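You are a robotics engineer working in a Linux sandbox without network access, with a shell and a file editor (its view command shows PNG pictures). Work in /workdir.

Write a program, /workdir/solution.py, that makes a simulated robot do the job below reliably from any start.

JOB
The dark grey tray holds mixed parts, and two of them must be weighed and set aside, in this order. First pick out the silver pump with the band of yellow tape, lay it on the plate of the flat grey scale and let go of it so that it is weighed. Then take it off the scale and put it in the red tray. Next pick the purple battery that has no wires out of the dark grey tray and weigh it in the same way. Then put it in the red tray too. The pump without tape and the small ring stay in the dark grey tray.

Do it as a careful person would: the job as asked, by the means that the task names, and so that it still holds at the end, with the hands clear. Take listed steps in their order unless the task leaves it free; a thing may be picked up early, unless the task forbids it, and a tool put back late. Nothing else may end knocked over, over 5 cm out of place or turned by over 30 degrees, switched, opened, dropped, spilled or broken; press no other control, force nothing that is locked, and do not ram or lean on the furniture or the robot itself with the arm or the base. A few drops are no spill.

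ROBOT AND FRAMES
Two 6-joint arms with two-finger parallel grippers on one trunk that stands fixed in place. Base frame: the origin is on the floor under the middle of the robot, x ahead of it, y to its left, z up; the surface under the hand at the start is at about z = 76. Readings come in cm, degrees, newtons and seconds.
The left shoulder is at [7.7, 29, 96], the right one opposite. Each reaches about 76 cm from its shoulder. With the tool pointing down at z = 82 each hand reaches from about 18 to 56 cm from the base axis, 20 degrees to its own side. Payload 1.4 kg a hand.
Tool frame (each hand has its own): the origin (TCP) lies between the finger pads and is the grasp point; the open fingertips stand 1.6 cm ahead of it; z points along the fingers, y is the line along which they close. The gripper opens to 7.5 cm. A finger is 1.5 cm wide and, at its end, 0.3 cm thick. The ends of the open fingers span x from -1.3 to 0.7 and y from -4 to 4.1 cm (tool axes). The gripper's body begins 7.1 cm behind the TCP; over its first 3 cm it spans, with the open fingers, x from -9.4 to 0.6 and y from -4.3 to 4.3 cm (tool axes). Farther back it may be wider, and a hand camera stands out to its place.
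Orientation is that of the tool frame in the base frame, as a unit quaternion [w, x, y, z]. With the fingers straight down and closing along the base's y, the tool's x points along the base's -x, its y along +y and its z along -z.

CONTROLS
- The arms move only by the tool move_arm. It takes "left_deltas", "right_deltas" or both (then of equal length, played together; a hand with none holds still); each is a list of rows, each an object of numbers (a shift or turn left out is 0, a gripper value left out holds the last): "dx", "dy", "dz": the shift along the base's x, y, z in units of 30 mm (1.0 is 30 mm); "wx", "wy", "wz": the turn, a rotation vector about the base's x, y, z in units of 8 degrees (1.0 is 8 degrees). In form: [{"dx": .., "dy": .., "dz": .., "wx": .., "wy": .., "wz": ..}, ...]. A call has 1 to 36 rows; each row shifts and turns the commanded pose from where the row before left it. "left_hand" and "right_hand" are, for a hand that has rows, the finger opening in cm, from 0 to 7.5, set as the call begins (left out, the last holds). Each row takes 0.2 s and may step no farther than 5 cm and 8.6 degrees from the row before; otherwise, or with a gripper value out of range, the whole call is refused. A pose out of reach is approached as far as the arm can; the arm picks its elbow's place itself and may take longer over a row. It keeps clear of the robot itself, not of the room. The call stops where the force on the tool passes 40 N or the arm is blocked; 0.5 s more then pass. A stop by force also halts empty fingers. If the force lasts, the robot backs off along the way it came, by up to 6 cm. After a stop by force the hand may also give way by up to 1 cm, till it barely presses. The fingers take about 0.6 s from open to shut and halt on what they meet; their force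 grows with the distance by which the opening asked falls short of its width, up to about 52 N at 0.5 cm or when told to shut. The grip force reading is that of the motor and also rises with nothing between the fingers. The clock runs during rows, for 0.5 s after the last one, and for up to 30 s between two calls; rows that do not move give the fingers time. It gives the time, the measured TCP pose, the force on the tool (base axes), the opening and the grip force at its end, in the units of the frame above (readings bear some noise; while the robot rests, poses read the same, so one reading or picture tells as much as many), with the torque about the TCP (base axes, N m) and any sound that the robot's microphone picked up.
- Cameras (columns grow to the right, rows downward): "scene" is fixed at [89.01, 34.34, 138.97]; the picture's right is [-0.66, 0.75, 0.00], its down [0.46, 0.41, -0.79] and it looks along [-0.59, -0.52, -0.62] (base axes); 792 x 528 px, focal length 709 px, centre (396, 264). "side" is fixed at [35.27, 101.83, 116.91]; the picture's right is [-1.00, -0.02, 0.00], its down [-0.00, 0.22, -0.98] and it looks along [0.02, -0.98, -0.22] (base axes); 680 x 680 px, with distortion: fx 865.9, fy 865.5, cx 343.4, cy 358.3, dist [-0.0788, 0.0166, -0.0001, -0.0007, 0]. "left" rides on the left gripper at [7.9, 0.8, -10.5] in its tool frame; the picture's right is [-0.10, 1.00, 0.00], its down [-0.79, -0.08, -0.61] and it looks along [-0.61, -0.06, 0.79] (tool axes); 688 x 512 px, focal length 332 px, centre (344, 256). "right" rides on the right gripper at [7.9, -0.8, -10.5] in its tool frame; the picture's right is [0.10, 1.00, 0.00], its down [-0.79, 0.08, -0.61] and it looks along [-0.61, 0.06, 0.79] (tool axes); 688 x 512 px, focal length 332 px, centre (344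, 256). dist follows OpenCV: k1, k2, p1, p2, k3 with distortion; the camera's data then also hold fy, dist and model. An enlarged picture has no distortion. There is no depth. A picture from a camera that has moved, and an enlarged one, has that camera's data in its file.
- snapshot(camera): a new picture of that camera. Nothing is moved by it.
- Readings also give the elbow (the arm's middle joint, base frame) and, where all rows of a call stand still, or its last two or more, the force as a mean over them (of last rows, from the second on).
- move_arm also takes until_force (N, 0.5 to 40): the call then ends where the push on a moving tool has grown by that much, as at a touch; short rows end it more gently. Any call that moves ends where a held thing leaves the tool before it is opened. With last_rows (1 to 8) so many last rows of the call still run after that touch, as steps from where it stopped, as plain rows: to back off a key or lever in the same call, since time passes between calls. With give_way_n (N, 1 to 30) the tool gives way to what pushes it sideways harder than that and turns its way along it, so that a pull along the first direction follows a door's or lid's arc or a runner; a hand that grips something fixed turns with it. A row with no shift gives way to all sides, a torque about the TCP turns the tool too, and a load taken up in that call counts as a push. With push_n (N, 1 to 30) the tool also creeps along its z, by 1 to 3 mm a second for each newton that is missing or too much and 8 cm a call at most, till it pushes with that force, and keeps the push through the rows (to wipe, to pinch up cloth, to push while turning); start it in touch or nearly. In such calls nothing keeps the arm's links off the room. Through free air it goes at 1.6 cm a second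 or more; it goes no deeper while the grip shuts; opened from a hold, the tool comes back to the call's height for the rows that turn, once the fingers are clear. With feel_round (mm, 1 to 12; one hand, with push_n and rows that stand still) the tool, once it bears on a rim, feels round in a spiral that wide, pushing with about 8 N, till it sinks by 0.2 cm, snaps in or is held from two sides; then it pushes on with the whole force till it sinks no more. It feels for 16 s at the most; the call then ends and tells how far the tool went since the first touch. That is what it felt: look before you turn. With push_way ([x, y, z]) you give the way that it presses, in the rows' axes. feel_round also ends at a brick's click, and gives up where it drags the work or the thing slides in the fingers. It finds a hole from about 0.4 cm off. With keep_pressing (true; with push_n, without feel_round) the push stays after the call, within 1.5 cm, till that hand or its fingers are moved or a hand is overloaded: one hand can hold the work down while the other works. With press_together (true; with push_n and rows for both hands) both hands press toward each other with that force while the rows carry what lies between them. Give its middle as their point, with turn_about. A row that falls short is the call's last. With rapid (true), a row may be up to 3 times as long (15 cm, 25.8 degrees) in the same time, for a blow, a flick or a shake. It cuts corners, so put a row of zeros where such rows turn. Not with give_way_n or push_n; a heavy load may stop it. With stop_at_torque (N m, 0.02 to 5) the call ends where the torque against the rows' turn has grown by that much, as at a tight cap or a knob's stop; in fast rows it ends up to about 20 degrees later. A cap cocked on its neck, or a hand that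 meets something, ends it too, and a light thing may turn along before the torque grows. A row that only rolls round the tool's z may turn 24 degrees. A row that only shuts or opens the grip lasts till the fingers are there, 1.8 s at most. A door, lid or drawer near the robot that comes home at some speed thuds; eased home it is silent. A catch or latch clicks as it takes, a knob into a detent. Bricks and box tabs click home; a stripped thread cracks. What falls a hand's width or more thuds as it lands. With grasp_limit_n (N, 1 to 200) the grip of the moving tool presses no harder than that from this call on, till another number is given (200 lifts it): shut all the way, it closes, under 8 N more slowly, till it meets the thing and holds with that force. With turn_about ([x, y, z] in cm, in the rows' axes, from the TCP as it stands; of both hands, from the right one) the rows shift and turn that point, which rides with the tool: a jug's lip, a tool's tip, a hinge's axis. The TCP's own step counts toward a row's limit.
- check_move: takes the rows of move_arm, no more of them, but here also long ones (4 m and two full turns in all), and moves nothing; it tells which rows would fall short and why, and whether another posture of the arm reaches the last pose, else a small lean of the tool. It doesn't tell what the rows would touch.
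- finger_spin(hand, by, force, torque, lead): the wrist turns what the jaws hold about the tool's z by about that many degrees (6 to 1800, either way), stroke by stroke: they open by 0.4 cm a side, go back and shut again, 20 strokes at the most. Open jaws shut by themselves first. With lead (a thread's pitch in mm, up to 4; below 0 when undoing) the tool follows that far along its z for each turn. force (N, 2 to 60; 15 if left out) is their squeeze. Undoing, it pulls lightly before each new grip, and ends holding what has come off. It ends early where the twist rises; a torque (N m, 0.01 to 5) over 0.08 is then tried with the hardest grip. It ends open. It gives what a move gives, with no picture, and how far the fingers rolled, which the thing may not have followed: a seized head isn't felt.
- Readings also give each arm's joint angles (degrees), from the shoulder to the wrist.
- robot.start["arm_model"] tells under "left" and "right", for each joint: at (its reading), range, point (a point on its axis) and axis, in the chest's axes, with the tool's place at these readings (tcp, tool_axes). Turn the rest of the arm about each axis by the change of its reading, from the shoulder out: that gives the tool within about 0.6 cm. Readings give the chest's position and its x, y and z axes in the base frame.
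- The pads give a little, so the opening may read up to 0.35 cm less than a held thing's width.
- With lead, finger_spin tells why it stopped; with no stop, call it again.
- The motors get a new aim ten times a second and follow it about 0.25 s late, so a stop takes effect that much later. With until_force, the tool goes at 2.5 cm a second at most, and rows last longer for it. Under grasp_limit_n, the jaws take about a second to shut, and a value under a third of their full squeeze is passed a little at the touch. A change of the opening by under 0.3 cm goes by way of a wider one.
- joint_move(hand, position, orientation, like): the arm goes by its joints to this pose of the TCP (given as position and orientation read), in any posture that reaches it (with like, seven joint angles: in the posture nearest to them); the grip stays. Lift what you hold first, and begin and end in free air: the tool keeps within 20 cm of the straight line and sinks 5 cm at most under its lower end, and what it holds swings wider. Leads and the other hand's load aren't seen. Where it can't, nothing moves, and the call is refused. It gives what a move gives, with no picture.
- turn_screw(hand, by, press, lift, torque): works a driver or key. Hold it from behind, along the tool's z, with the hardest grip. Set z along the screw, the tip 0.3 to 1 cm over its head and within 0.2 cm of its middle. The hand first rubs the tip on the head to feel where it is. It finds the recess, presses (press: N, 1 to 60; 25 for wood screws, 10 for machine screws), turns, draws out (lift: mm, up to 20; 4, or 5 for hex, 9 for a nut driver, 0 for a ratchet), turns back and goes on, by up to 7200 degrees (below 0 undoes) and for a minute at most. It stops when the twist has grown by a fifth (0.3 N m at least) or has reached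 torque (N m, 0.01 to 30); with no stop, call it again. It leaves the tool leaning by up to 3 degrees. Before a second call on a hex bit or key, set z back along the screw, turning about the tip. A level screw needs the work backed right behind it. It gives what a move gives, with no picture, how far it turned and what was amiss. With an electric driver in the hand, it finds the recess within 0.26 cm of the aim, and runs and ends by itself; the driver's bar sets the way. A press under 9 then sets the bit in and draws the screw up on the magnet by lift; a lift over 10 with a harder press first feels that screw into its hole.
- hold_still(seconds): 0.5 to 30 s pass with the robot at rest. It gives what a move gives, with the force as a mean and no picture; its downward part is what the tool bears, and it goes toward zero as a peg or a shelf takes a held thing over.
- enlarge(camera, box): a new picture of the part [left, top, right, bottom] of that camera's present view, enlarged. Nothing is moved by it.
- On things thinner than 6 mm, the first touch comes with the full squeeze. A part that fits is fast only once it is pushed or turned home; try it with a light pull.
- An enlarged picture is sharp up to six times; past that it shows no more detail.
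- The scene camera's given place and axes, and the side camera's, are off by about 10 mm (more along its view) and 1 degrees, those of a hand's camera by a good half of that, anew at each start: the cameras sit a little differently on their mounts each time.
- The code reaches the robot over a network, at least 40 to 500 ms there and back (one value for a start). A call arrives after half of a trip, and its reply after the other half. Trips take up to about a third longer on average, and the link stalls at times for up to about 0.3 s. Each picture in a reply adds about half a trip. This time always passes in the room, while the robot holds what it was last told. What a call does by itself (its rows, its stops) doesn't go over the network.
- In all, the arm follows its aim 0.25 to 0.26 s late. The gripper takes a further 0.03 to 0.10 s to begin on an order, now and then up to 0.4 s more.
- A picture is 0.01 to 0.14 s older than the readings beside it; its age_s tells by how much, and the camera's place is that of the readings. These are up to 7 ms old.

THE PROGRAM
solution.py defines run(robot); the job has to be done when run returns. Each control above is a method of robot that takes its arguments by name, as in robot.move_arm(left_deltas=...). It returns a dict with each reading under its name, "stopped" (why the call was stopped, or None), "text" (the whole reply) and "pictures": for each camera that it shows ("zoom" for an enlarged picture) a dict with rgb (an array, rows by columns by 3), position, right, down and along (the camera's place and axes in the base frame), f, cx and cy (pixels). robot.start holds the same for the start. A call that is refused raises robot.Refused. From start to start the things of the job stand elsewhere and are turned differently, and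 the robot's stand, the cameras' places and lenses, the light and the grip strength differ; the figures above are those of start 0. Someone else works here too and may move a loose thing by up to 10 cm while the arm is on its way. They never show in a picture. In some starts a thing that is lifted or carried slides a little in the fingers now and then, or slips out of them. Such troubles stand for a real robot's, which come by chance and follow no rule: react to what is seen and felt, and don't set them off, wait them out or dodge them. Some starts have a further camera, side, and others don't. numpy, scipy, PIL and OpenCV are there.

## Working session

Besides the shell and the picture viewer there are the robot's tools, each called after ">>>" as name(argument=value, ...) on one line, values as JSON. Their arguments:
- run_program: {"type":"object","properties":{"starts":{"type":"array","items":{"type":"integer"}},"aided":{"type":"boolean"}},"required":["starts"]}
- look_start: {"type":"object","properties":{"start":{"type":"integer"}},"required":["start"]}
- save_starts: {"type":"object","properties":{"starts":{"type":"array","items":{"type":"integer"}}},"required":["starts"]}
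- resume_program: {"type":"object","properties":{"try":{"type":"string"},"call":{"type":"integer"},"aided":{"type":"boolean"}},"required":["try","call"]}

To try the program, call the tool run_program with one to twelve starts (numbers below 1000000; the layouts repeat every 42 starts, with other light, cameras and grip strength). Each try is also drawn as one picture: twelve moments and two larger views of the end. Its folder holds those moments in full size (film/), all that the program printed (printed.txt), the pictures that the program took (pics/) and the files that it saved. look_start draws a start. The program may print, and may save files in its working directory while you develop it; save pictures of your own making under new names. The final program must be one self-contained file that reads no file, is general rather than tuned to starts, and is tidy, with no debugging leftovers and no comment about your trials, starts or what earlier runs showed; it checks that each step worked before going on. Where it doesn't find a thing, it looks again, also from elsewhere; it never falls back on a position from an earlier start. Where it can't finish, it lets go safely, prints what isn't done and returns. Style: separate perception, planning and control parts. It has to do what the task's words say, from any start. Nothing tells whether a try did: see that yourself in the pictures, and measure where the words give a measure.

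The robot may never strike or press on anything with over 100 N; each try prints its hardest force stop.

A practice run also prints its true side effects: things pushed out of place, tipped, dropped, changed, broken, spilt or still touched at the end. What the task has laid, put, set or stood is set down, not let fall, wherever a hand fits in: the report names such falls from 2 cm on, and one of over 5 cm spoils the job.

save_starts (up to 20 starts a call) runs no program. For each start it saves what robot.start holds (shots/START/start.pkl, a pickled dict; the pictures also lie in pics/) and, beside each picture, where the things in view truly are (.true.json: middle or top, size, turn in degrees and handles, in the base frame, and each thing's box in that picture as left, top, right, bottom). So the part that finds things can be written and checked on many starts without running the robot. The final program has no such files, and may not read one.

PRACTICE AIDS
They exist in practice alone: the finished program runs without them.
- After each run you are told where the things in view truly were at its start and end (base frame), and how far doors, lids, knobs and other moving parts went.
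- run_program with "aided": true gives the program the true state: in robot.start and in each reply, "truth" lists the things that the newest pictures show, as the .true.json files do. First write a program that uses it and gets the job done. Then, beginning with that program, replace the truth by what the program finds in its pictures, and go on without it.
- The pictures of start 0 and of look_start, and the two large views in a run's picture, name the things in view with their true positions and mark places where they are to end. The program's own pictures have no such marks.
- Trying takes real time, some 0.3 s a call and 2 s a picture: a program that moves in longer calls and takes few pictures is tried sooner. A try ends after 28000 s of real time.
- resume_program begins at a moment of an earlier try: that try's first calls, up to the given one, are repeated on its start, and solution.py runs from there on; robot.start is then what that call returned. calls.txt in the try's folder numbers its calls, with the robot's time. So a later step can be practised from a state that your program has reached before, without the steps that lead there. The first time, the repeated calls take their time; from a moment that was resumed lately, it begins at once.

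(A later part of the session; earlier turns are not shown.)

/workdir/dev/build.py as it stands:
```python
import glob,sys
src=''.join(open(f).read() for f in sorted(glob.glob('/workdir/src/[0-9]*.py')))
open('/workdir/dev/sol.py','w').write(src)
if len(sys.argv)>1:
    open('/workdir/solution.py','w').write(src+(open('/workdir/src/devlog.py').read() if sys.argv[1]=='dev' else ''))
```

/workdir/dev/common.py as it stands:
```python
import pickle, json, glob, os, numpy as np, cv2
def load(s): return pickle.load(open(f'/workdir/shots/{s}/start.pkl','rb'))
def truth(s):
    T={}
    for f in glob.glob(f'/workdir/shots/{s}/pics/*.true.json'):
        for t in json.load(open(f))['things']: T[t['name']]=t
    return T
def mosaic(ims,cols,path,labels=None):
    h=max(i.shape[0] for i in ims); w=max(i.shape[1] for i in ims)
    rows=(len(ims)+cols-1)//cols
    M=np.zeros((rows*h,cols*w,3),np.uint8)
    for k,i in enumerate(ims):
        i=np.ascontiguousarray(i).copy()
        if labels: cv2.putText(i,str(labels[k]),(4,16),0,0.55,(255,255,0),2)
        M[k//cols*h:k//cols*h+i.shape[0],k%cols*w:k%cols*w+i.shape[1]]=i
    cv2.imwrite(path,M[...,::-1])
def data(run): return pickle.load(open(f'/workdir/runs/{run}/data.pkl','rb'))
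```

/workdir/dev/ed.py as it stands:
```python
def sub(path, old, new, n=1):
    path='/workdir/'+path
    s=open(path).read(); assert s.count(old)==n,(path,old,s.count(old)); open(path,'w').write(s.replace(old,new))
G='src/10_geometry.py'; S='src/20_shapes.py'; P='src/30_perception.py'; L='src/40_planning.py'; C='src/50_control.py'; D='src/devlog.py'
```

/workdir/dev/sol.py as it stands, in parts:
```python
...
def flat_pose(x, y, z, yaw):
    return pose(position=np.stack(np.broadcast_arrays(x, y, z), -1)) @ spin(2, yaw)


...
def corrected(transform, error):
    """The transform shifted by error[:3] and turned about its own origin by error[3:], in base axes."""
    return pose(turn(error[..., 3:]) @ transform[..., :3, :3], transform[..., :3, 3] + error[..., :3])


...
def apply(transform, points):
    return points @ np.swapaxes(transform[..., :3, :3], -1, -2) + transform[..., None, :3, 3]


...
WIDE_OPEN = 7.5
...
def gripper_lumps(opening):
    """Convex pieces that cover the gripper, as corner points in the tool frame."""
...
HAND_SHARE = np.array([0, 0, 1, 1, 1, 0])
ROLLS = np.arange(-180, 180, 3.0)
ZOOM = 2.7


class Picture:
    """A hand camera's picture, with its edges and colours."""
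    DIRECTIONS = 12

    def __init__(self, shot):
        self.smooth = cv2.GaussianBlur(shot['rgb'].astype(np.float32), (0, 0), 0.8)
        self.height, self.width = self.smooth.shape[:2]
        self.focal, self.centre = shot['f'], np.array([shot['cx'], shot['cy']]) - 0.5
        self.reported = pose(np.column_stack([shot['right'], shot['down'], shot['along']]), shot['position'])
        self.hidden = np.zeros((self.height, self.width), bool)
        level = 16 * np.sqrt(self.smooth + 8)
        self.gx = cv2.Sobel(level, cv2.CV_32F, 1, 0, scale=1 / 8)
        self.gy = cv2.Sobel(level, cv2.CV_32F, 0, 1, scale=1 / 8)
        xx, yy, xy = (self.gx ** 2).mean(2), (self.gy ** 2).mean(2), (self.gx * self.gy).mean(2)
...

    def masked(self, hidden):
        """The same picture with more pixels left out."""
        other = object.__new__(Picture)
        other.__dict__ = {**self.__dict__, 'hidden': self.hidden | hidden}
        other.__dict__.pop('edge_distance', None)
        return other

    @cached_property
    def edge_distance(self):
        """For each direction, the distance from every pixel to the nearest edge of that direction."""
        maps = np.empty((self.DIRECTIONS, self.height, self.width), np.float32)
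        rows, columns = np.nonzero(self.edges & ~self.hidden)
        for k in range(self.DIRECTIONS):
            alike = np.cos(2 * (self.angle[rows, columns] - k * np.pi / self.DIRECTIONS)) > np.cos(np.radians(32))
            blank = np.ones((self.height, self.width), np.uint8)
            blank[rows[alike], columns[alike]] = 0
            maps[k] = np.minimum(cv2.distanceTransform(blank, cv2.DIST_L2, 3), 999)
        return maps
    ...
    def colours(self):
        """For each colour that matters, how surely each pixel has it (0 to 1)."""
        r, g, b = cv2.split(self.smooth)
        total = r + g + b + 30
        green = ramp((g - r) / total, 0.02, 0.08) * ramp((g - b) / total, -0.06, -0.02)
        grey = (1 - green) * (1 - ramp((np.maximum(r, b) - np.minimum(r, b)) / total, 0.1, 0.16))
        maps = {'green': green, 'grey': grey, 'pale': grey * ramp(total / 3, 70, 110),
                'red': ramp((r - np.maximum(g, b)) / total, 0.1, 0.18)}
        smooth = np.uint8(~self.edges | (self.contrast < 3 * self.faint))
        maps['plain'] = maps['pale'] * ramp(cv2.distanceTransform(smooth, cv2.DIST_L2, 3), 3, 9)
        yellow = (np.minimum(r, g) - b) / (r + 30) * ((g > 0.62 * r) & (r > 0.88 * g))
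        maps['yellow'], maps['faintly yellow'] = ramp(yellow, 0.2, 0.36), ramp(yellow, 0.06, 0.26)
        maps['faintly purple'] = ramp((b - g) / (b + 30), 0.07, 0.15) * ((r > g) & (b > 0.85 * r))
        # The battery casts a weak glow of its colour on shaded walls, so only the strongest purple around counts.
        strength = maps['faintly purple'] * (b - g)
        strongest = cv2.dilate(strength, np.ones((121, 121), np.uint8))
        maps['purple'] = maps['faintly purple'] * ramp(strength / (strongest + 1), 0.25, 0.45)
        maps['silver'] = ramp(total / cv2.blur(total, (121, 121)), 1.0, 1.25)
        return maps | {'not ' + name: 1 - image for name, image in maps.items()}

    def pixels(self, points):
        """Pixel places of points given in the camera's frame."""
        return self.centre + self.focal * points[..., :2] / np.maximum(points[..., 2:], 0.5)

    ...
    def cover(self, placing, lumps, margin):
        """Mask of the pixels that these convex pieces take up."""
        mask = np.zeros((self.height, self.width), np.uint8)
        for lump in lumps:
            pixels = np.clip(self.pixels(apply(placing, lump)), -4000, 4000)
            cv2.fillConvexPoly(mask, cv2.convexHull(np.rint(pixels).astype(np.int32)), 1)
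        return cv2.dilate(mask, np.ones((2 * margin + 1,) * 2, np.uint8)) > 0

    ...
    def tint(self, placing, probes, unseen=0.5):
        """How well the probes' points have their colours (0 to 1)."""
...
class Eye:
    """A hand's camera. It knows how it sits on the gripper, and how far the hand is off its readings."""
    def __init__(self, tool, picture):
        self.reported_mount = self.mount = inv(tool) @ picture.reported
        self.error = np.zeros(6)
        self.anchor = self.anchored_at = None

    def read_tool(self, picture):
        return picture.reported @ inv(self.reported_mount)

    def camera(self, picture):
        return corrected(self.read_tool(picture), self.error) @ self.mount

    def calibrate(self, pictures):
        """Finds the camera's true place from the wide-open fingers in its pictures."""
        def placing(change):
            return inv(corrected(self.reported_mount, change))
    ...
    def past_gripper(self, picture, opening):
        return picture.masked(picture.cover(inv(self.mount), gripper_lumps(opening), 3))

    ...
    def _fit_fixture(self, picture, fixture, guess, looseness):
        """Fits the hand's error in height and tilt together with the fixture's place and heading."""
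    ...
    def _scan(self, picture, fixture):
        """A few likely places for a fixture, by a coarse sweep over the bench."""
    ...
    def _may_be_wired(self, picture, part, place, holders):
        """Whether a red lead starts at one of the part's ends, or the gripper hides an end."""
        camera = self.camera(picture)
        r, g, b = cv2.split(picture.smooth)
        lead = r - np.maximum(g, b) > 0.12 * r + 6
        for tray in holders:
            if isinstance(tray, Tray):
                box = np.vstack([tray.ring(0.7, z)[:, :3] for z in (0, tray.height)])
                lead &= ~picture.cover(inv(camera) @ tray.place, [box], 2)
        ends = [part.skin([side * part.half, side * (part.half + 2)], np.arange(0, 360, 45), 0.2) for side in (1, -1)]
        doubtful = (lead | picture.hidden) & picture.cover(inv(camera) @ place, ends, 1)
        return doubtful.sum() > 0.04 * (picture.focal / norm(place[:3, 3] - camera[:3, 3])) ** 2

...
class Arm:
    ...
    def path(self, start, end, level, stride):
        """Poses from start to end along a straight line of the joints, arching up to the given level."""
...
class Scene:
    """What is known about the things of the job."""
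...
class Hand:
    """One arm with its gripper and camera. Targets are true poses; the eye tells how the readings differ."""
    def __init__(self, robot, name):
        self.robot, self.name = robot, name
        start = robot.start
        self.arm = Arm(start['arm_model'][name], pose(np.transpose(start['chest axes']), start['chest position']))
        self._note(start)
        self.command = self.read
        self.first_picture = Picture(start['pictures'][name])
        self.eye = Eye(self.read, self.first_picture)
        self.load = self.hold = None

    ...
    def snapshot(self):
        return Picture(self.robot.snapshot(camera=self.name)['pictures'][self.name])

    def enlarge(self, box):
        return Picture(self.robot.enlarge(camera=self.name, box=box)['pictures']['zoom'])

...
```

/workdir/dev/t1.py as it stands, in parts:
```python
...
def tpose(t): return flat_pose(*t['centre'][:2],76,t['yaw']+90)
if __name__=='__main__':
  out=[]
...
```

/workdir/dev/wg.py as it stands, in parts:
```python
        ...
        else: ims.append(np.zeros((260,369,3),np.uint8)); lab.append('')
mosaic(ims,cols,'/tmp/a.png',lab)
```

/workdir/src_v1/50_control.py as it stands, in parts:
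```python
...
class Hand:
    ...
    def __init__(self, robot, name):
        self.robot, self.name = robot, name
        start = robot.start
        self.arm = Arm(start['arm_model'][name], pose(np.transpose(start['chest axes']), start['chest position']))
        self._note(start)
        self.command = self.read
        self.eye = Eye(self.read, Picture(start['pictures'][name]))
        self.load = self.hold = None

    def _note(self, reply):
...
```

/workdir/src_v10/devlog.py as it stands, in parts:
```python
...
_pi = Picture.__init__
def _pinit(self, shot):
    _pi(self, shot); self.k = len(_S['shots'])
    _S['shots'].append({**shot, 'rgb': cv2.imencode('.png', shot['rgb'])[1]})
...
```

```bash
cd /workdir/dev; cat > cb.py <<'E'
from common import *; from sol import *; import sol,sys
np.set_printoptions(precision=2,suppress=True,linewidth=220)
def rs(p):
    s=json.load(open(p[:-4]+'.json')); s['rgb']=cv2.imread(p)[...,::-1].copy(); return s
if __name__=='__main__':
    class R: start=load(777123)
    h=Hand(R,'left'); d='/workdir/runs/047_start777123/pics/'
    print(h.eye.calibrate([h.first_picture,Picture(rs(d+'002_left.png'))]))
    ims=[]
    for n in ('014','016','019'):
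        s=rs(d+n+'_left.png'); P=h.eye.past_gripper(Picture(s),7.5); sc=Scene()
        for g in h.eye._scan(P,sc.source): print(n,g[:2,3],h.eye._fit_fixture(P,sc.source,g,1.2)[1:])
        print(n,'at truth',h.eye._fit_fixture(P,sc.source,flat_pose(45,7,76,0),1.2)[1:])
        ims+=[s['rgb']]+[np.repeat((255*P.colours[c]).astype(np.uint8)[...,None],3,2) for c in('green','grey')]
    mosaic([cv2.resize(i,None,fx=.7,fy=.7,interpolation=cv2.INTER_AREA) for i in ims],3,'/tmp/a.png')
E
python3 cb.py
```

```text
True
014 [44.4  9.2] (np.float64(0.9526315789473684), np.float64(0.5109861647163704), np.float32(0.90909094), np.float64(1.213318905366161))
014 [47.2 -3.4] (np.float64(0.48507462686567165), np.float64(0.8599050180332083), np.float32(0.5751073), np.float64(0.7333818123099123))
014 at truth (np.float64(0.934010152284264), np.float64(0.5118238694854266), np.float32(0.912037), np.float64(1.1853796040568012))
016 [44.4  7.8] (np.float64(0.9359605911330049), np.float64(0.5564485383832055), np.float32(0.94418603), np.float64(1.254118914144099))
016 [47.2 -6.2] (np.float64(0.4129032258064516), np.float64(0.8061221306312811), np.float32(0.66523606), np.float64(0.8248235255261119))
016 at truth (np.float64(0.9359605911330049), np.float64(0.5564485383832055), np.float32(0.94418603), np.float64(1.2606279621830145))
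019 [44.4  9.2] (np.float64(0.9846938775510204), np.float64(0.6440366521866137), np.float32(0.89908254), np.float64(1.1390322245227433))
019 [47.2 -3.4] (np.float64(0.6), np.float64(0.8221693157420611), np.float32(0.4524887), np.float64(0.8199931151378426))
019 at truth (np.float64(0.9797979797979798), np.float64(0.6440366521866137), np.float32(0.9), np.float64(1.145763444291227))
```

View /tmp/a.png

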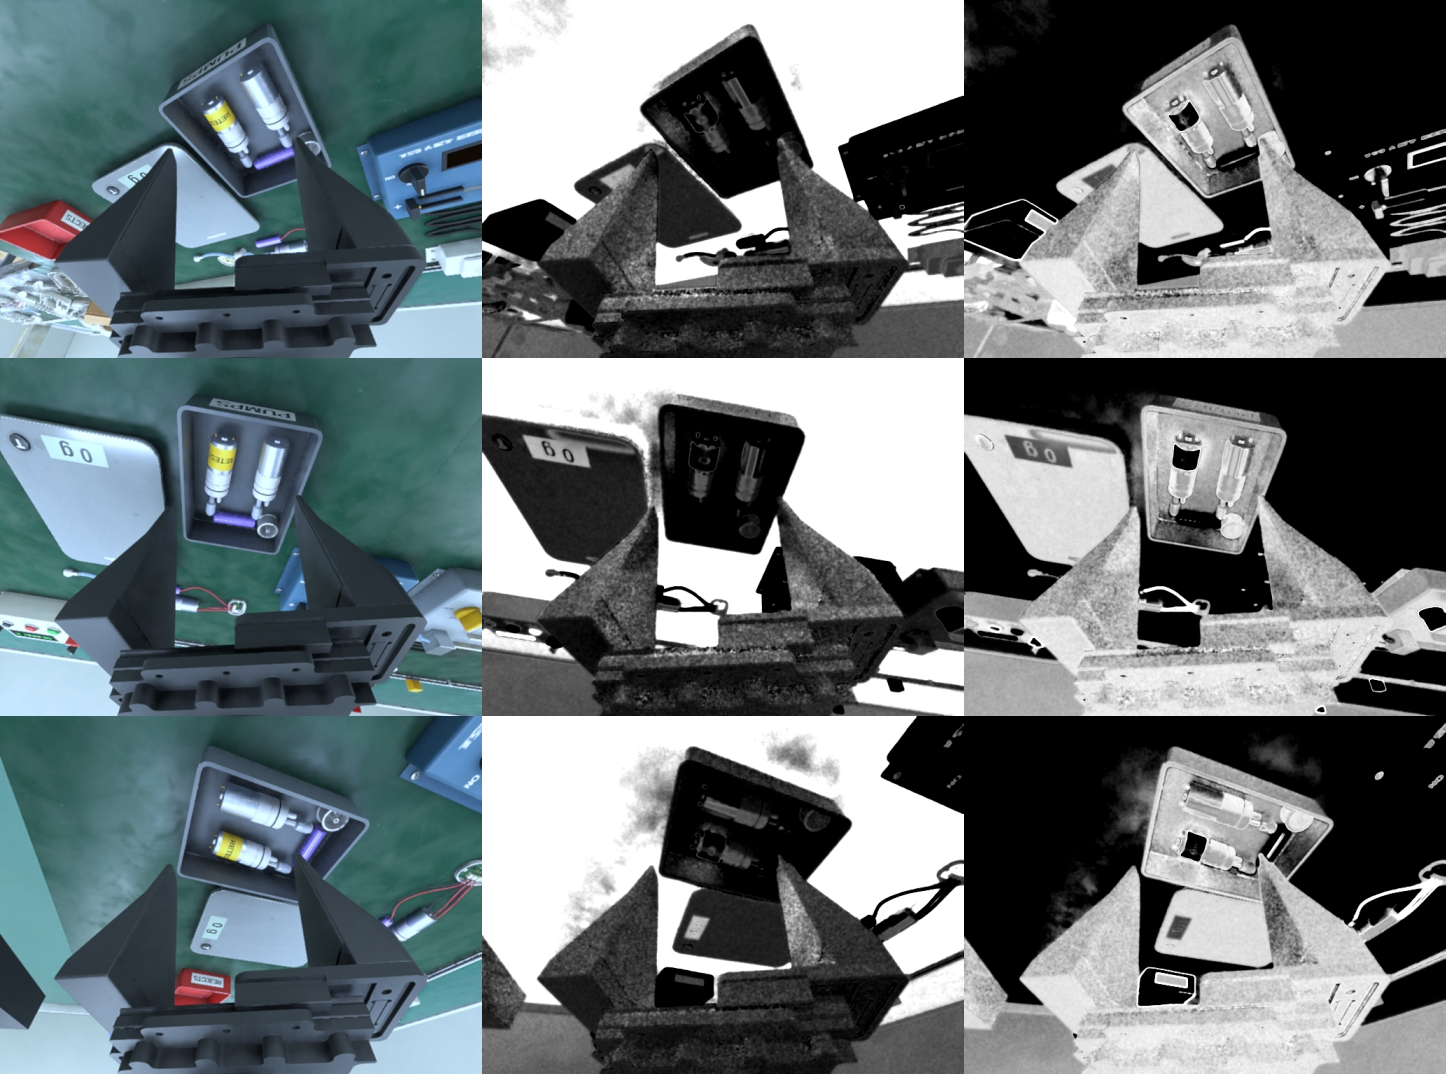

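```bash
cd /workdir/dev; cat > cb2.py <<'E'
from cb import *
runs=sorted(glob.glob('/workdir/runs/03[46]_*')+glob.glob('/workdir/runs/04[3567]_*'))
out=[]
def ratio(px):
    px=px.reshape(-1,3).astype(float); m=px.mean(0); return m[0]/m[1],m[2]/m[1],m[1]
for d in runs:
    for h in('left','right'):
        ps=sorted(glob.glob(f'{d}/pics/*_{h}.png'))
        if len(ps)<2: continue
        R=np.array([ratio(cv2.imread(p)[430:500,200:560,::-1]) for p in ps[:2]+ps[2::6]])
        out.append((os.path.basename(d),h,R[0],R[1],np.median(R,0),R.std(0),len(ps)))
out.sort(key=lambda o:o[2][1]/o[2][0])
for o in out[:12]+out[len(out)//2-3:len(out)//2+3]+out[-12:]: print(*o)
A=np.array([o[2] for o in out]); print(len(A),np.median(A,0).round(3),A.std(0)*100, A.min(0),A.max(0))
A=np.array([o[3] for o in out]); print(len(A),100*np.median(A,0),A.std(0)*100)
pickle.dump(out,open('/tmp/casts.pkl','wb'))
E
python3 cb2.py
```

```text
046_start6708 right [ 1.03  0.8  75.84] [ 1.07  0.78 74.21] [ 1.11  0.85 74.21] [ 0.05  0.03 18.96] 40
045_start5220 left [ 1.09  0.86 81.82] [ 1.07  0.87 84.1 ] [ 1.08  0.89 81.82] [ 0.04  0.04 11.35] 77
045_start5220 right [ 1.07  0.87 72.89] [ 1.11  0.87 66.6 ] [ 1.07  0.87 72.89] [0.02 0.01 3.7 ] 3
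043_start3430 left [ 1.07  0.91 72.33] [ 1.07  0.9  78.  ] [ 1.07  0.91 81.96] [0.03 0.03 5.11] 25
045_start5538 left [ 1.04  0.9  55.05] [ 1.03  0.89 50.78] [ 1.08  0.9  41.02] [ 0.04  0.03 28.17] 120
043_start3115 right [  1.05   0.91 107.45] [ 1.07  0.91 75.77] [ 1.05  0.91 75.77] [ 0.02  0.   15.33] 3
046_start6796 left [ 1.06  0.94 52.18] [ 1.03  0.91 50.2 ] [ 1.1   0.94 51.19] [ 0.03  0.01 29.97] 49
045_start5400 right [ 1.    0.89 32.95] [ 0.98  0.89 43.27] [ 1.04  0.9  43.27] [0.03 0.01 5.82] 39
046_start6751 left [ 1.03  0.92 68.77] [ 1.02  0.91 63.83] [ 1.03  0.94 77.1 ] [ 0.02  0.02 16.68] 41
043_start3295 left [ 1.07  0.96 51.05] [ 1.08  0.94 53.83] [ 1.08  0.94 56.59] [ 0.02  0.01 13.14] 42
043_start3295 right [ 0.99  0.89 65.52] [ 1.1   0.87 73.41] [ 1.1   0.89 65.52] [0.06 0.01 5.53] 43
043_start3513 left [ 0.99  0.89 45.01] [ 1.    0.88 45.38] [ 1.06  0.91 45.38] [ 0.03  0.02 20.87] 41
046_start6572 right [ 0.97  0.96 61.89] [ 0.96  0.96 57.27] [ 1.05  0.97 69.66] [ 0.04  0.01 17.05] 41
045_start5310 left [ 0.95  0.95 63.12] [ 0.99  0.96 65.56] [ 1.    0.95 70.12] [0.03 0.   6.95] 9
045_start5040 right [ 0.96  0.95 76.42] [ 0.99  0.96 83.22] [ 1.01  0.96 79.1 ] [0.02 0.01 2.95] 40
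043_start3025 right [ 0.93  0.92 77.79] [ 0.97  0.93 76.41] [ 1.    0.93 74.18] [ 0.03  0.01 13.11] 74
043_start3476 left [ 0.98  0.97 58.92] [ 0.99  0.97 63.31] [ 0.99  0.97 63.31] [ 0.03  0.01 11.74] 51
047_start555777 left [ 1.    1.   67.53] [ 0.99  1.   67.99] [ 1.01  1.   73.34] [ 0.02  0.02 12.62] 75
047_start123457 left [ 0.92  1.03 77.15] [ 0.9   1.03 78.67] [ 0.93  1.04 77.15] [0.02 0.01 8.81] 41
047_start777123 right [ 0.88  1.   63.04] [ 0.95  1.   69.21] [ 0.96  1.01 71.  ] [0.04 0.01 4.65] 12
045_start5493 right [ 0.82  0.94 50.85] [ 0.97  0.93 60.81] [ 0.99  1.   58.56] [ 0.07  0.03 11.77] 25
043_start3070 right [ 0.83  0.94 47.16] [ 0.97  0.94 59.82] [ 0.98  0.96 47.15] [ 0.05  0.01 10.75] 74
046_start6437 right [ 0.88  1.01 57.16] [ 0.86  1.01 54.2 ] [ 0.95  1.01 60.95] [ 0.04  0.01 18.21] 63
047_start7811 right [ 0.89  1.02 84.76] [ 0.86  1.01 84.47] [ 0.98  1.03 78.44] [ 0.05  0.02 10.46] 76
045_start5130 right [ 0.85  0.98 74.52] [ 0.93  0.96 81.06] [ 0.97  0.98 59.08] [ 0.05  0.01 14.53] 43
047_start123457 right [ 0.89  1.03 96.59] [ 0.89  1.03 88.64] [ 0.94  1.03 91.23] [0.03 0.   7.54] 39
045_start5355 left [ 0.89  1.03 64.31] [ 0.86  1.03 62.23] [ 0.91  1.03 64.11] [ 0.02  0.01 12.06] 35
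043_start3250 right [ 0.83  0.97 64.6 ] [ 0.95  0.97 78.81] [ 0.98  0.98 49.83] [ 0.07  0.01 15.4 ] 43
045_start5355 right [ 0.82  0.99 76.3 ] [ 0.93  0.97 75.59] [ 0.93  1.01 79.37] [0.04 0.01 9.71] 46
047_start777123 left [ 0.84  1.16 65.65] [ 0.84  1.16 69.37] [ 0.84  1.16 61.08] [0.01 0.   7.25] 21
96 [ 0.97  0.95 64.54] [   6.08    5.1  1549.46] [ 0.82  0.8  32.95] [  1.09   1.16 116.57]
96 [  97.26   94.84 6496.22] [   5.32    5.2  1433.36]
```

>>> save_starts(starts=[10001,10002,10003,10004,10005,10006,10007,10008,10009,10010,10011,10012,10013,10014,10015,10016,10017,10018,10019,10020])

```text
shots/10001: start.pkl, pics/000_scene.true.json, pics/000_right.true.json, pics/000_left.true.json, pics/000_side.true.json
shots/10002: start.pkl, pics/000_scene.true.json, pics/000_right.true.json, pics/000_left.true.json, pics/000_side.true.json
shots/10003: start.pkl, pics/000_scene.true.json, pics/000_right.true.json, pics/000_left.true.json, pics/000_side.true.json
shots/10004: start.pkl, pics/000_scene.true.json, pics/000_right.true.json, pics/000_left.true.json, pics/000_side.true.json
shots/10005: start.pkl, pics/000_scene.true.json, pics/000_right.true.json, pics/000_left.true.json, pics/000_side.true.json
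shots/10006: start.pkl, pics/000_scene.true.json, pics/000_right.true.json, pics/000_left.true.json, pics/000_side.true.json
shots/10007: start.pkl, pics/000_scene.true.json, pics/000_right.true.json, pics/000_left.true.json, pics/000_side.true.json
shots/10008: start.pkl, pics/000_scene.true.json, pics/000_right.true.json, pics/000_left.true.json, pics/000_side.true.json
shots/10009: start.pkl, pics/000_scene.true.json, pics/000_right.true.json, pics/000_left.true.json, pics/000_side.true.json
shots/10010: start.pkl, pics/000_scene.true.json, pics/000_right.true.json, pics/000_left.true.json, pics/000_side.true.json
shots/10011: start.pkl, pics/000_scene.true.json, pics/000_right.true.json, pics/000_left.true.json, pics/000_side.true.json
shots/10012: start.pkl, pics/000_scene.true.json, pics/000_right.true.json, pics/000_left.true.json, pics/000_side.true.json
shots/10013: start.pkl, pics/000_scene.true.json, pics/000_right.true.json, pics/000_left.true.json, pics/000_side.true.json
shots/10014: start.pkl, pics/000_scene.true.json, pics/000_right.true.json, pics/000_left.true.json, pics/000_side.true.json
shots/10015: start.pkl, pics/000_scene.true.json, pics/000_right.true.json, pics/000_left.true.json, pics/000_side.true.json
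shots/10016: start.pkl, pics/000_scene.true.json, pics/000_right.true.json, pics/000_left.true.json, pics/000_side.true.json
shots/10017: start.pkl, pics/000_scene.true.json, pics/000_right.true.json, pics/000_left.true.json, pics/000_side.true.json
shots/10018: start.pkl, pics/000_scene.true.json, pics/000_right.true.json, pics/000_left.true.json, pics/000_side.true.json
shots/10019: start.pkl, pics/000_scene.true.json, pics/000_right.true.json, pics/000_left.true.json, pics/000_side.true.json
shots/10020: start.pkl, pics/000_scene.true.json, pics/000_right.true.json, pics/000_left.true.json, pics/000_side.true.json
```

```bash
df -h /workdir | tail -1; du -sh /workdir/shots /workdir/runs
```

```text
/dev/vda        252G  7.0G   75G   9% /
339M	/workdir/shots
5.0G	/workdir/runs
```

>>> save_starts(starts=[10021,10022,10023,10024,10025,10026,10027,10028,10029,10030,10031,10032,10033,10034,10035,10036,10037,10038,10039,10040])

```text
shots/10021: start.pkl, pics/000_scene.true.json, pics/000_right.true.json, pics/000_left.true.json, pics/000_side.true.json
shots/10022: start.pkl, pics/000_scene.true.json, pics/000_right.true.json, pics/000_left.true.json, pics/000_side.true.json
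shots/10023: start.pkl, pics/000_scene.true.json, pics/000_right.true.json, pics/000_left.true.json, pics/000_side.true.json
shots/10024: start.pkl, pics/000_scene.true.json, pics/000_right.true.json, pics/000_left.true.json, pics/000_side.true.json
shots/10025: start.pkl, pics/000_scene.true.json, pics/000_right.true.json, pics/000_left.true.json, pics/000_side.true.json
shots/10026: start.pkl, pics/000_scene.true.json, pics/000_right.true.json, pics/000_left.true.json, pics/000_side.true.json
shots/10027: start.pkl, pics/000_scene.true.json, pics/000_right.true.json, pics/000_left.true.json, pics/000_side.true.json
shots/10028: start.pkl, pics/000_scene.true.json, pics/000_right.true.json, pics/000_left.true.json, pics/000_side.true.json
shots/10029: start.pkl, pics/000_scene.true.json, pics/000_right.true.json, pics/000_left.true.json, pics/000_side.true.json
shots/10030: start.pkl, pics/000_scene.true.json, pics/000_right.true.json, pics/000_left.true.json, pics/000_side.true.json
shots/10031: start.pkl, pics/000_scene.true.json, pics/000_right.true.json, pics/000_left.true.json, pics/000_side.true.json
shots/10032: start.pkl, pics/000_scene.true.json, pics/000_right.true.json, pics/000_left.true.json, pics/000_side.true.json
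shots/10033: start.pkl, pics/000_scene.true.json, pics/000_right.true.json, pics/000_left.true.json, pics/000_side.true.json
shots/10034: start.pkl, pics/000_scene.true.json, pics/000_right.true.json, pics/000_left.true.json, pics/000_side.true.json
shots/10035: start.pkl, pics/000_scene.true.json, pics/000_right.true.json, pics/000_left.true.json, pics/000_side.true.json
shots/10036: start.pkl, pics/000_scene.true.json, pics/000_right.true.json, pics/000_left.true.json, pics/000_side.true.json
shots/10037: start.pkl, pics/000_scene.true.json, pics/000_right.true.json, pics/000_left.true.json, pics/000_side.true.json
shots/10038: start.pkl, pics/000_scene.true.json, pics/000_right.true.json, pics/000_left.true.json, pics/000_side.true.json
shots/10039: start.pkl, pics/000_scene.true.json, pics/000_right.true.json, pics/000_left.true.json, pics/000_side.true.json
shots/10040: start.pkl, pics/000_scene.true.json, pics/000_right.true.json, pics/000_left.true.json, pics/000_side.true.json
```

>>> save_starts(starts=[10041,10042,10043,10044,10045,10046,10047,10048,10049,10050,10051,10052,10053,10054,10055,10056,10057,10058,10059,10060])

```text
shots/10041: start.pkl, pics/000_scene.true.json, pics/000_right.true.json, pics/000_left.true.json, pics/000_side.true.json
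shots/10042: start.pkl, pics/000_scene.true.json, pics/000_right.true.json, pics/000_left.true.json, pics/000_side.true.json
shots/10043: start.pkl, pics/000_scene.true.json, pics/000_right.true.json, pics/000_left.true.json, pics/000_side.true.json
shots/10044: start.pkl, pics/000_scene.true.json, pics/000_right.true.json, pics/000_left.true.json, pics/000_side.true.json
shots/10045: start.pkl, pics/000_scene.true.json, pics/000_right.true.json, pics/000_left.true.json, pics/000_side.true.json
shots/10046: start.pkl, pics/000_scene.true.json, pics/000_right.true.json, pics/000_left.true.json, pics/000_side.true.json
shots/10047: start.pkl, pics/000_scene.true.json, pics/000_right.true.json, pics/000_left.true.json, pics/000_side.true.json
shots/10048: start.pkl, pics/000_scene.true.json, pics/000_right.true.json, pics/000_left.true.json, pics/000_side.true.json
shots/10049: start.pkl, pics/000_scene.true.json, pics/000_right.true.json, pics/000_left.true.json, pics/000_side.true.json
shots/10050: start.pkl, pics/000_scene.true.json, pics/000_right.true.json, pics/000_left.true.json, pics/000_side.true.json
shots/10051: start.pkl, pics/000_scene.true.json, pics/000_right.true.json, pics/000_left.true.json, pics/000_side.true.json
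shots/10052: start.pkl, pics/000_scene.true.json, pics/000_right.true.json, pics/000_left.true.json, pics/000_side.true.json
shots/10053: start.pkl, pics/000_scene.true.json, pics/000_right.true.json, pics/000_left.true.json, pics/000_side.true.json
shots/10054: start.pkl, pics/000_scene.true.json, pics/000_right.true.json, pics/000_left.true.json, pics/000_side.true.json
shots/10055: start.pkl, pics/000_scene.true.json, pics/000_right.true.json, pics/000_left.true.json, pics/000_side.true.json
shots/10056: start.pkl, pics/000_scene.true.json, pics/000_right.true.json, pics/000_left.true.json, pics/000_side.true.json
shots/10057: start.pkl, pics/000_scene.true.json, pics/000_right.true.json, pics/000_left.true.json, pics/000_side.true.json
shots/10058: start.pkl, pics/000_scene.true.json, pics/000_right.true.json, pics/000_left.true.json, pics/000_side.true.json
shots/10059: start.pkl, pics/000_scene.true.json, pics/000_right.true.json, pics/000_left.true.json, pics/000_side.true.json
shots/10060: start.pkl, pics/000_scene.true.json, pics/000_right.true.json, pics/000_left.true.json, pics/000_side.true.json
```

>>> save_starts(starts=[10061,10062,10063,10064,10065,10066,10067,10068,10069,10070,10071,10072,10073,10074,10075,10076,10077,10078,10079,10080])

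```text
shots/10061: start.pkl, pics/000_scene.true.json, pics/000_right.true.json, pics/000_left.true.json, pics/000_side.true.json
shots/10062: start.pkl, pics/000_scene.true.json, pics/000_right.true.json, pics/000_left.true.json, pics/000_side.true.json
shots/10063: start.pkl, pics/000_scene.true.json, pics/000_right.true.json, pics/000_left.true.json, pics/000_side.true.json
shots/10064: start.pkl, pics/000_scene.true.json, pics/000_right.true.json, pics/000_left.true.json, pics/000_side.true.json
shots/10065: start.pkl, pics/000_scene.true.json, pics/000_right.true.json, pics/000_left.true.json, pics/000_side.true.json
shots/10066: start.pkl, pics/000_scene.true.json, pics/000_right.true.json, pics/000_left.true.json, pics/000_side.true.json
shots/10067: start.pkl, pics/000_scene.true.json, pics/000_right.true.json, pics/000_left.true.json, pics/000_side.true.json
shots/10068: start.pkl, pics/000_scene.true.json, pics/000_right.true.json, pics/000_left.true.json, pics/000_side.true.json
shots/10069: start.pkl, pics/000_scene.true.json, pics/000_right.true.json, pics/000_left.true.json, pics/000_side.true.json
shots/10070: start.pkl, pics/000_scene.true.json, pics/000_right.true.json, pics/000_left.true.json, pics/000_side.true.json
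shots/10071: start.pkl, pics/000_scene.true.json, pics/000_right.true.json, pics/000_left.true.json, pics/000_side.true.json
shots/10072: start.pkl, pics/000_scene.true.json, pics/000_right.true.json, pics/000_left.true.json, pics/000_side.true.json
shots/10073: start.pkl, pics/000_scene.true.json, pics/000_right.true.json, pics/000_left.true.json, pics/000_side.true.json
shots/10074: start.pkl, pics/000_scene.true.json, pics/000_right.true.json, pics/000_left.true.json, pics/000_side.true.json
shots/10075: start.pkl, pics/000_scene.true.json, pics/000_right.true.json, pics/000_left.true.json, pics/000_side.true.json
shots/10076: start.pkl, pics/000_scene.true.json, pics/000_right.true.json, pics/000_left.true.json, pics/000_side.true.json
shots/10077: start.pkl, pics/000_scene.true.json, pics/000_right.true.json, pics/000_left.true.json, pics/000_side.true.json
shots/10078: start.pkl, pics/000_scene.true.json, pics/000_right.true.json, pics/000_left.true.json, pics/000_side.true.json
shots/10079: start.pkl, pics/000_scene.true.json, pics/000_right.true.json, pics/000_left.true.json, pics/000_side.true.json
shots/10080: start.pkl, pics/000_scene.true.json, pics/000_right.true.json, pics/000_left.true.json, pics/000_side.true.json
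```

```bash
cd /workdir/dev; cat > cb3.py <<'E'
from cb import *
ds=sorted(glob.glob('/workdir/shots/100??'))+sorted(glob.glob('/workdir/runs/03[46]_*')+glob.glob('/workdir/runs/04[3567]_*'))
out=[]
for d in ds:
    for h in('left','right'):
        p=f'{d}/pics/000_{h}.png'
        if not os.path.exists(p): continue
        im=cv2.imread(p)[...,::-1].astype(np.float32); m=im[430:500,200:560].reshape(-1,3).mean(0)
        P=Picture(rs(p)); g=im.mean(2); 
        lap=np.abs(cv2.Laplacian(cv2.GaussianBlur(g,(0,0),.6),cv2.CV_32F)); lap2=np.abs(cv2.Laplacian(cv2.GaussianBlur(g,(0,0),2),cv2.CV_32F))
        out.append((os.path.basename(d)+h[0],p,np.array([m[0]/m[1],m[2]/m[1],m[2]/m[0],m[0]*m[2]/m[1]**2,g.mean(),(im.max(2)>250).mean(),np.median(np.abs(g-cv2.medianBlur(g,5))[430:500,200:560]),np.percentile(lap,99)/np.percentile(lap2,99),P.faint])))
A=np.array([o[2] for o in out]); print(len(A))
for k,n in enumerate('r/g b/g b/r rb/gg mean clipped noise sharp faint'.split()):
    o=np.argsort(A[:,k]); print(n,np.percentile(A[:,k],[5,50,95]),'LOW',*['%s:%.2f'%(out[i][0].replace('start',''),A[i,k]) for i in o[:5]],'HIGH',*['%s:%.2f'%(out[i][0].replace('start',''),A[i,k]) for i in o[::-1][:6]])
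pickle.dump(out,open('/tmp/casts.pkl','wb'))
E
python3 cb3.py
```

```text
256
r/g [0.85 0.97 1.07] LOW 10011r:0.81 10075r:0.81 045_5355r:0.82 045_5493r:0.82 043_3250r:0.83 HIGH 10008l:1.11 10003l:1.10 10022r:1.10 10022l:1.10 10045l:1.09 045_5220l:1.09
b/g [0.89 0.96 1.03] LOW 046_6708r:0.80 045_5400l:0.86 10012l:0.86 10063l:0.86 045_5220l:0.86 HIGH 047_777123l:1.16 10006r:1.06 10002r:1.05 10014l:1.05 047_7639r:1.05 043_3250l:1.04
b/r [0.86 1.   1.15] LOW 046_6708r:0.78 045_5220l:0.79 045_5220r:0.82 10022l:0.83 10022r:0.83 HIGH 047_777123l:1.38 10002r:1.21 045_5355r:1.20 10075r:1.20 10048r:1.19 10011r:1.19
rb/gg [0.81 0.92 1.02] LOW 10039l:0.76 045_5400l:0.77 10011r:0.77 045_5493r:0.77 047_404041l:0.78 HIGH 10053l:1.07 047_7639r:1.06 10008l:1.05 10030l:1.05 046_6572l:1.05 10076r:1.04
mean [ 78.77  97.39 121.79] LOW 045_5400r:60.99 10032l:71.36 10054r:73.92 10044r:73.97 10043r:75.34 HIGH 10022r:132.06 10061r:131.58 046_6751r:130.07 10056r:128.21 10007l:127.39 10007r:124.49
clipped [0.   0.02 0.08] LOW 10002r:0.00 10032l:0.00 10031l:0.00 10045l:0.00 10043r:0.00 HIGH 10022r:0.16 046_6751r:0.13 10061r:0.12 043_3070l:0.11 10019r:0.10 10041l:0.10
noise [0.33 0.67 0.67] LOW 10006r:0.33 10005l:0.33 10018r:0.33 10037l:0.33 10054r:0.33 HIGH 047_7811r:1.00 045_5310l:1.00 10003r:1.00 10052l:1.00 10051l:1.00 10061r:0.67
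sharp [3.58 5.73 9.17] LOW 045_5220l:3.26 10047l:3.30 043_3476l:3.30 10056l:3.34 10054r:3.36 HIGH 10031r:10.06 10066r:10.03 10055r:9.88 10064r:9.82 10044r:9.58 10052r:9.54
faint [1.5  1.86 2.24] LOW 10008r:1.50 10006l:1.50 10013l:1.50 10030r:1.50 10050r:1.50 HIGH 045_5085l:2.61 10041l:2.61 10054l:2.47 045_5085r:2.38 043_3250l:2.37 10062l:2.37
```

```bash
cd /workdir/dev; cat > cb4.py <<'E'
from cb import *
from multiprocessing import Pool
cv2.setNumThreads(1)
class R: start=load(777123)
M={h:Hand(R,h).eye.reported_mount for h in('left','right')}
def cols(P,cast):
    Q=P.masked(P.hidden); Q.__dict__.pop('colours',None); g=np.float32([cast,1,1/cast]); Q.smooth=np.minimum(P.smooth*g,255*g.min()); return Q.colours
def one(d):
    out=[];E={};C={}
    for h in M:
        ps=[Picture(rs(p)) for p in sorted(glob.glob(f'{d}/pics/*_{h}.png'))[:2]]
        E[h]=e=Eye(ps[0].reported@inv(M[h]),ps[0])
        C[h]=[]
        for p in ps:
            _,g,b=p.smooth[p.cover(inv(e.mount),gripper_lumps(7.5),0)].T; C[h].append(float(np.median((b+1)/(g+1))))
    ps=[p for p in sorted(glob.glob(f'{d}/pics/*.png')) if p[-8:-4] in('left','ight')][4:8]
    for p in ps:
        h='left' if 'left.' in p else 'right'; e=E[h]; P=e.past_gripper(Picture(rs(p)),7.5); sc=Scene()
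        for f in (sc.source,sc.scale):
            for g in e._scan(P,f)[:1]:
                if norm(P.pixels(apply(inv(e.camera(P)),g[None,:3,3]))[0]-[344,160])>90: continue
                r=e._fit_fixture(P,f,g,1.2)
                if r.support>0.8 and r.shown>0.62:
                    cam=corrected(e.read_tool(P),r.change*HAND_SHARE)@e.mount; pl=inv(cam)@corrected(g,r.change*(1-HAND_SHARE))
                    c=C[h][0]/0.96
                    out.append((f.name,os.path.basename(d)+h[0],*C[h],*[float(P.tint(pl,[(f.face,cols(P,k)[f.finish])],unseen=0.01)) for k in(1,c/np.clip(c,1/1.03,1.03),c)]))
    return out
if __name__=='__main__':
    out=pickle.load(open('/tmp/casts.pkl','rb')); out=[o for o in out if 'runs' in o[1]]; out.sort(key=lambda o:o[2][1])
    ds=sorted({o[1].split('/pics')[0] for o in out[:14]+out[-16:]})
    res=sum(Pool(2).map(one,ds),[])
    for r in sorted(res,key=lambda r:(r[0],r[2])): print(r[0][:5],r[1].replace('_start',' '),*['%.2f'%v for v in r[2:]])
E
time python3 cb4.py | awk '!s[$1$2$3]++' | column -c 160
```

```text
bash: column: command not found

real	0m14.062s
user	0m26.036s
sys	0m0.791s
```

```bash
cd /workdir/dev; python3 cb4.py | awk '!s[$1$2$3]++' | pr -2 -t -w 110
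```

```text
dark  045 5400l 0.86 0.87 0.98 0.93 0.90	       scale 043 3513r 0.86 0.87 0.86 0.80 0.69
dark  043 3513l 0.89 0.89 0.99 0.94 0.88	       scale 045 5400r 0.87 0.88 0.87 0.87 0.86
dark  046 6662l 0.90 0.90 0.99 0.98 0.96	       scale 043 3295r 0.88 0.88 0.85 0.85 0.85
dark  045 5220l 0.91 0.90 0.93 0.96 0.98	       scale 043 3340r 0.88 0.88 0.87 0.87 0.87
dark  043 3295l 0.91 0.91 0.95 0.93 0.92	       scale 045 5220l 0.91 0.90 0.86 0.86 0.86
dark  046 6302l 0.91 0.91 0.93 0.90 0.87	       scale 046 6302r 0.91 0.91 0.87 0.87 0.87
dark  045 5538l 0.91 0.91 1.00 0.99 0.97	       scale 046 6662r 0.92 0.92 0.85 0.85 0.85
dark  043 3340l 0.91 0.91 1.00 1.00 1.00	       scale 043 3115l 0.93 0.92 0.85 0.85 0.85
dark  043 3115l 0.93 0.92 0.95 0.95 0.95	       scale 046 6482r 0.98 0.98 0.84 0.84 0.84
dark  046 6437l 0.94 0.95 0.99 0.99 0.97	       scale 047 555777r 0.98 0.98 0.87 0.87 0.87
dark  047 7639l 0.96 0.96 0.88 0.88 0.88	       scale 043 3205r 0.98 0.98 0.86 0.86 0.86
dark  046 6482r 0.98 0.98 0.93 0.93 0.94	       scale 043 3250r 0.99 0.98 0.85 0.85 0.85
dark  047 555777l 0.98 0.98 0.90 0.90 0.91	       scale 045 5130r 0.99 0.97 0.86 0.86 0.86
dark  045 5130l 1.00 1.00 0.87 0.89 0.94	       scale 047 7639r 1.00 0.99 0.88 0.88 0.88
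dark  046 6572l 1.00 1.00 0.94 0.94 0.94	       scale 046 6437r 1.01 1.00 0.87 0.87 0.87
dark  043 3205l 1.03 1.03 0.88 0.92 0.95	       scale 045 5355r 1.01 1.01 0.81 0.86 0.86
dark  047 7811l 1.03 1.03 0.95 0.96 0.97	       scale 047 777123r 1.02 1.02 0.85 0.85 0.85
dark  047 7811r 1.03 1.03 0.92 0.94 0.95	       scale 047 123457r 1.02 1.02 0.84 0.85 0.85
dark  047 123457l 1.04 1.04 0.84 0.90 0.93	       scale 045 5447r 1.03 1.03 0.87 0.87 0.87
dark  045 5355l 1.04 1.04 0.84 0.91 0.95	       scale 047 7811r 1.03 1.03 0.87 0.87 0.87
```

```bash
cd /workdir/dev; cat > /tmp/e.py <<'E'
from ed import *
sub(P,"""ZOOM = 2.7
""","""ZOOM = 2.7
# The ratios of blue to green that the grey gripper may show before a camera's colour cast is made up for.
MILD_CAST = (0.86, 0.99)
""")
sub(P,'''    """A hand camera's picture, with its edges and colours."""
    DIRECTIONS = 12

    def __init__(self, shot):
''','''    """A hand camera's picture, with its edges and colours. The gains of red, green and blue balance its white."""
    DIRECTIONS = 12

    def __init__(self, shot, gains=(1, 1, 1)):
        self.gains = np.float32(gains)
''')
sub(P,'''        r, g, b = cv2.split(self.smooth)
''','''        r, g, b = self.balanced()
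''')
sub(P,'''        r, g, b = cv2.split(picture.smooth)
''','''        r, g, b = picture.balanced()
''')
sub(P,'''    @cached_property
    def edge_distance(self):
''','''    def balanced(self):
        """Red, green and blue without the camera's cast. They are cut off alike, so that glare stays white."""
        return cv2.split(np.minimum(self.smooth * self.gains, 255 * self.gains.min()))

    @cached_property
    def edge_distance(self):
''')
sub(P,'''        self.anchor = self.anchored_at = None

''','''        self.anchor = self.anchored_at = None
        self.gains = self._white_balance(picture)

    def _white_balance(self, picture):
        """The gains that make the gripper look grey."""
        _, green, blue = picture.smooth[picture.cover(inv(self.mount), gripper_lumps(WIDE_OPEN), 0)].T
        cast = np.median((blue + 1) / (green + 1))
        excess = cast / np.clip(cast, *MILD_CAST)
        return excess, 1, 1 / excess

''')
sub(C,'''        self.first_picture = Picture(start['pictures'][name])
        self.eye = Eye(self.read, self.first_picture)
''','''        self.eye = Eye(self.read, Picture(start['pictures'][name]))
        self.first_picture = Picture(start['pictures'][name], self.eye.gains)
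''')
sub(C,"['pictures'][self.name])","['pictures'][self.name], self.eye.gains)")
sub(C,"['pictures']['zoom'])","['pictures']['zoom'], self.eye.gains)")
sub(D,"""def _pinit(self, shot):
    _pi(self, shot);""","""def _pinit(self, shot, *a):
    _pi(self, shot, *a);""")
E
PYTHONPATH=. python3 /tmp/e.py && python3 build.py && sed -i "s/P=h.eye.past_gripper(Picture(s),7.5)/P=h.eye.past_gripper(Picture(s,h.eye.gains),7.5)/; s/for c in('green','grey')/for c in('green','grey','faintly purple')/; s/fx=.7,fy=.7/fx=.6,fy=.6/; s/for i in ims\],3/for i in ims],4/; s/    ims=\[\]/    ims=[]; print(h.eye.gains)/" cb.py && python3 cb.py
```

```text
True
(np.float32(1.1552392), 1, np.float32(0.86562157))
014 [44.4  7.8] (np.float64(0.9333333333333333), np.float64(0.9075927891733905), np.float32(0.90697676), np.float64(1.265432460724457))
014 [47.2 -3.4] (np.float64(0.45038167938931295), np.float64(0.9928728070175441), np.float32(0.5622318), np.float64(0.7750577060799658))
014 [50.   7.8] (np.float64(0.9346733668341709), np.float64(0.9087493804449248), np.float32(0.9170507), np.float64(1.250932869072122))
014 at truth (np.float64(0.9289340101522843), np.float64(0.9069987791350199), np.float32(0.912037), np.float64(1.2890297074087607))
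016 [44.4  7.8] (np.float64(0.9359605911330049), np.float64(0.9290149425161534), np.float32(0.94418603), np.float64(1.2701987843101699))
016 [47.2 -6.2] (np.float64(0.3128834355828221), np.float64(0.9957418798560824), np.float32(0.69957083), np.float64(0.8411359374477504))
016 [ 69.6 -23. ] (np.float64(0.4936708860759494), np.float64(0.8832236842105263), np.float32(0.33760685), np.float64(0.7785904954084373))
016 at truth (np.float64(0.9359605911330049), np.float64(0.9290149425161534), np.float32(0.94418603), np.float64(1.273990123629735))
019 [45.8  7.8] (np.float64(0.9641025641025641), np.float64(0.9274711762278592), np.float32(0.89041096), np.float64(1.1622040221325378))
019 [47.2 -3.4] (np.float64(0.6336633663366337), np.float64(0.9958249270365268), np.float32(0.45701358), np.float64(0.8276626557748649))
019 [41.6  9.2] (np.float64(0.9744897959183674), np.float64(0.9197258253726969), np.float32(0.89908254), np.float64(1.1155423297828317))
019 at truth (np.float64(0.9595959595959596), np.float64(0.919885419040538), np.float32(0.9), np.float64(1.14377239075313))
```

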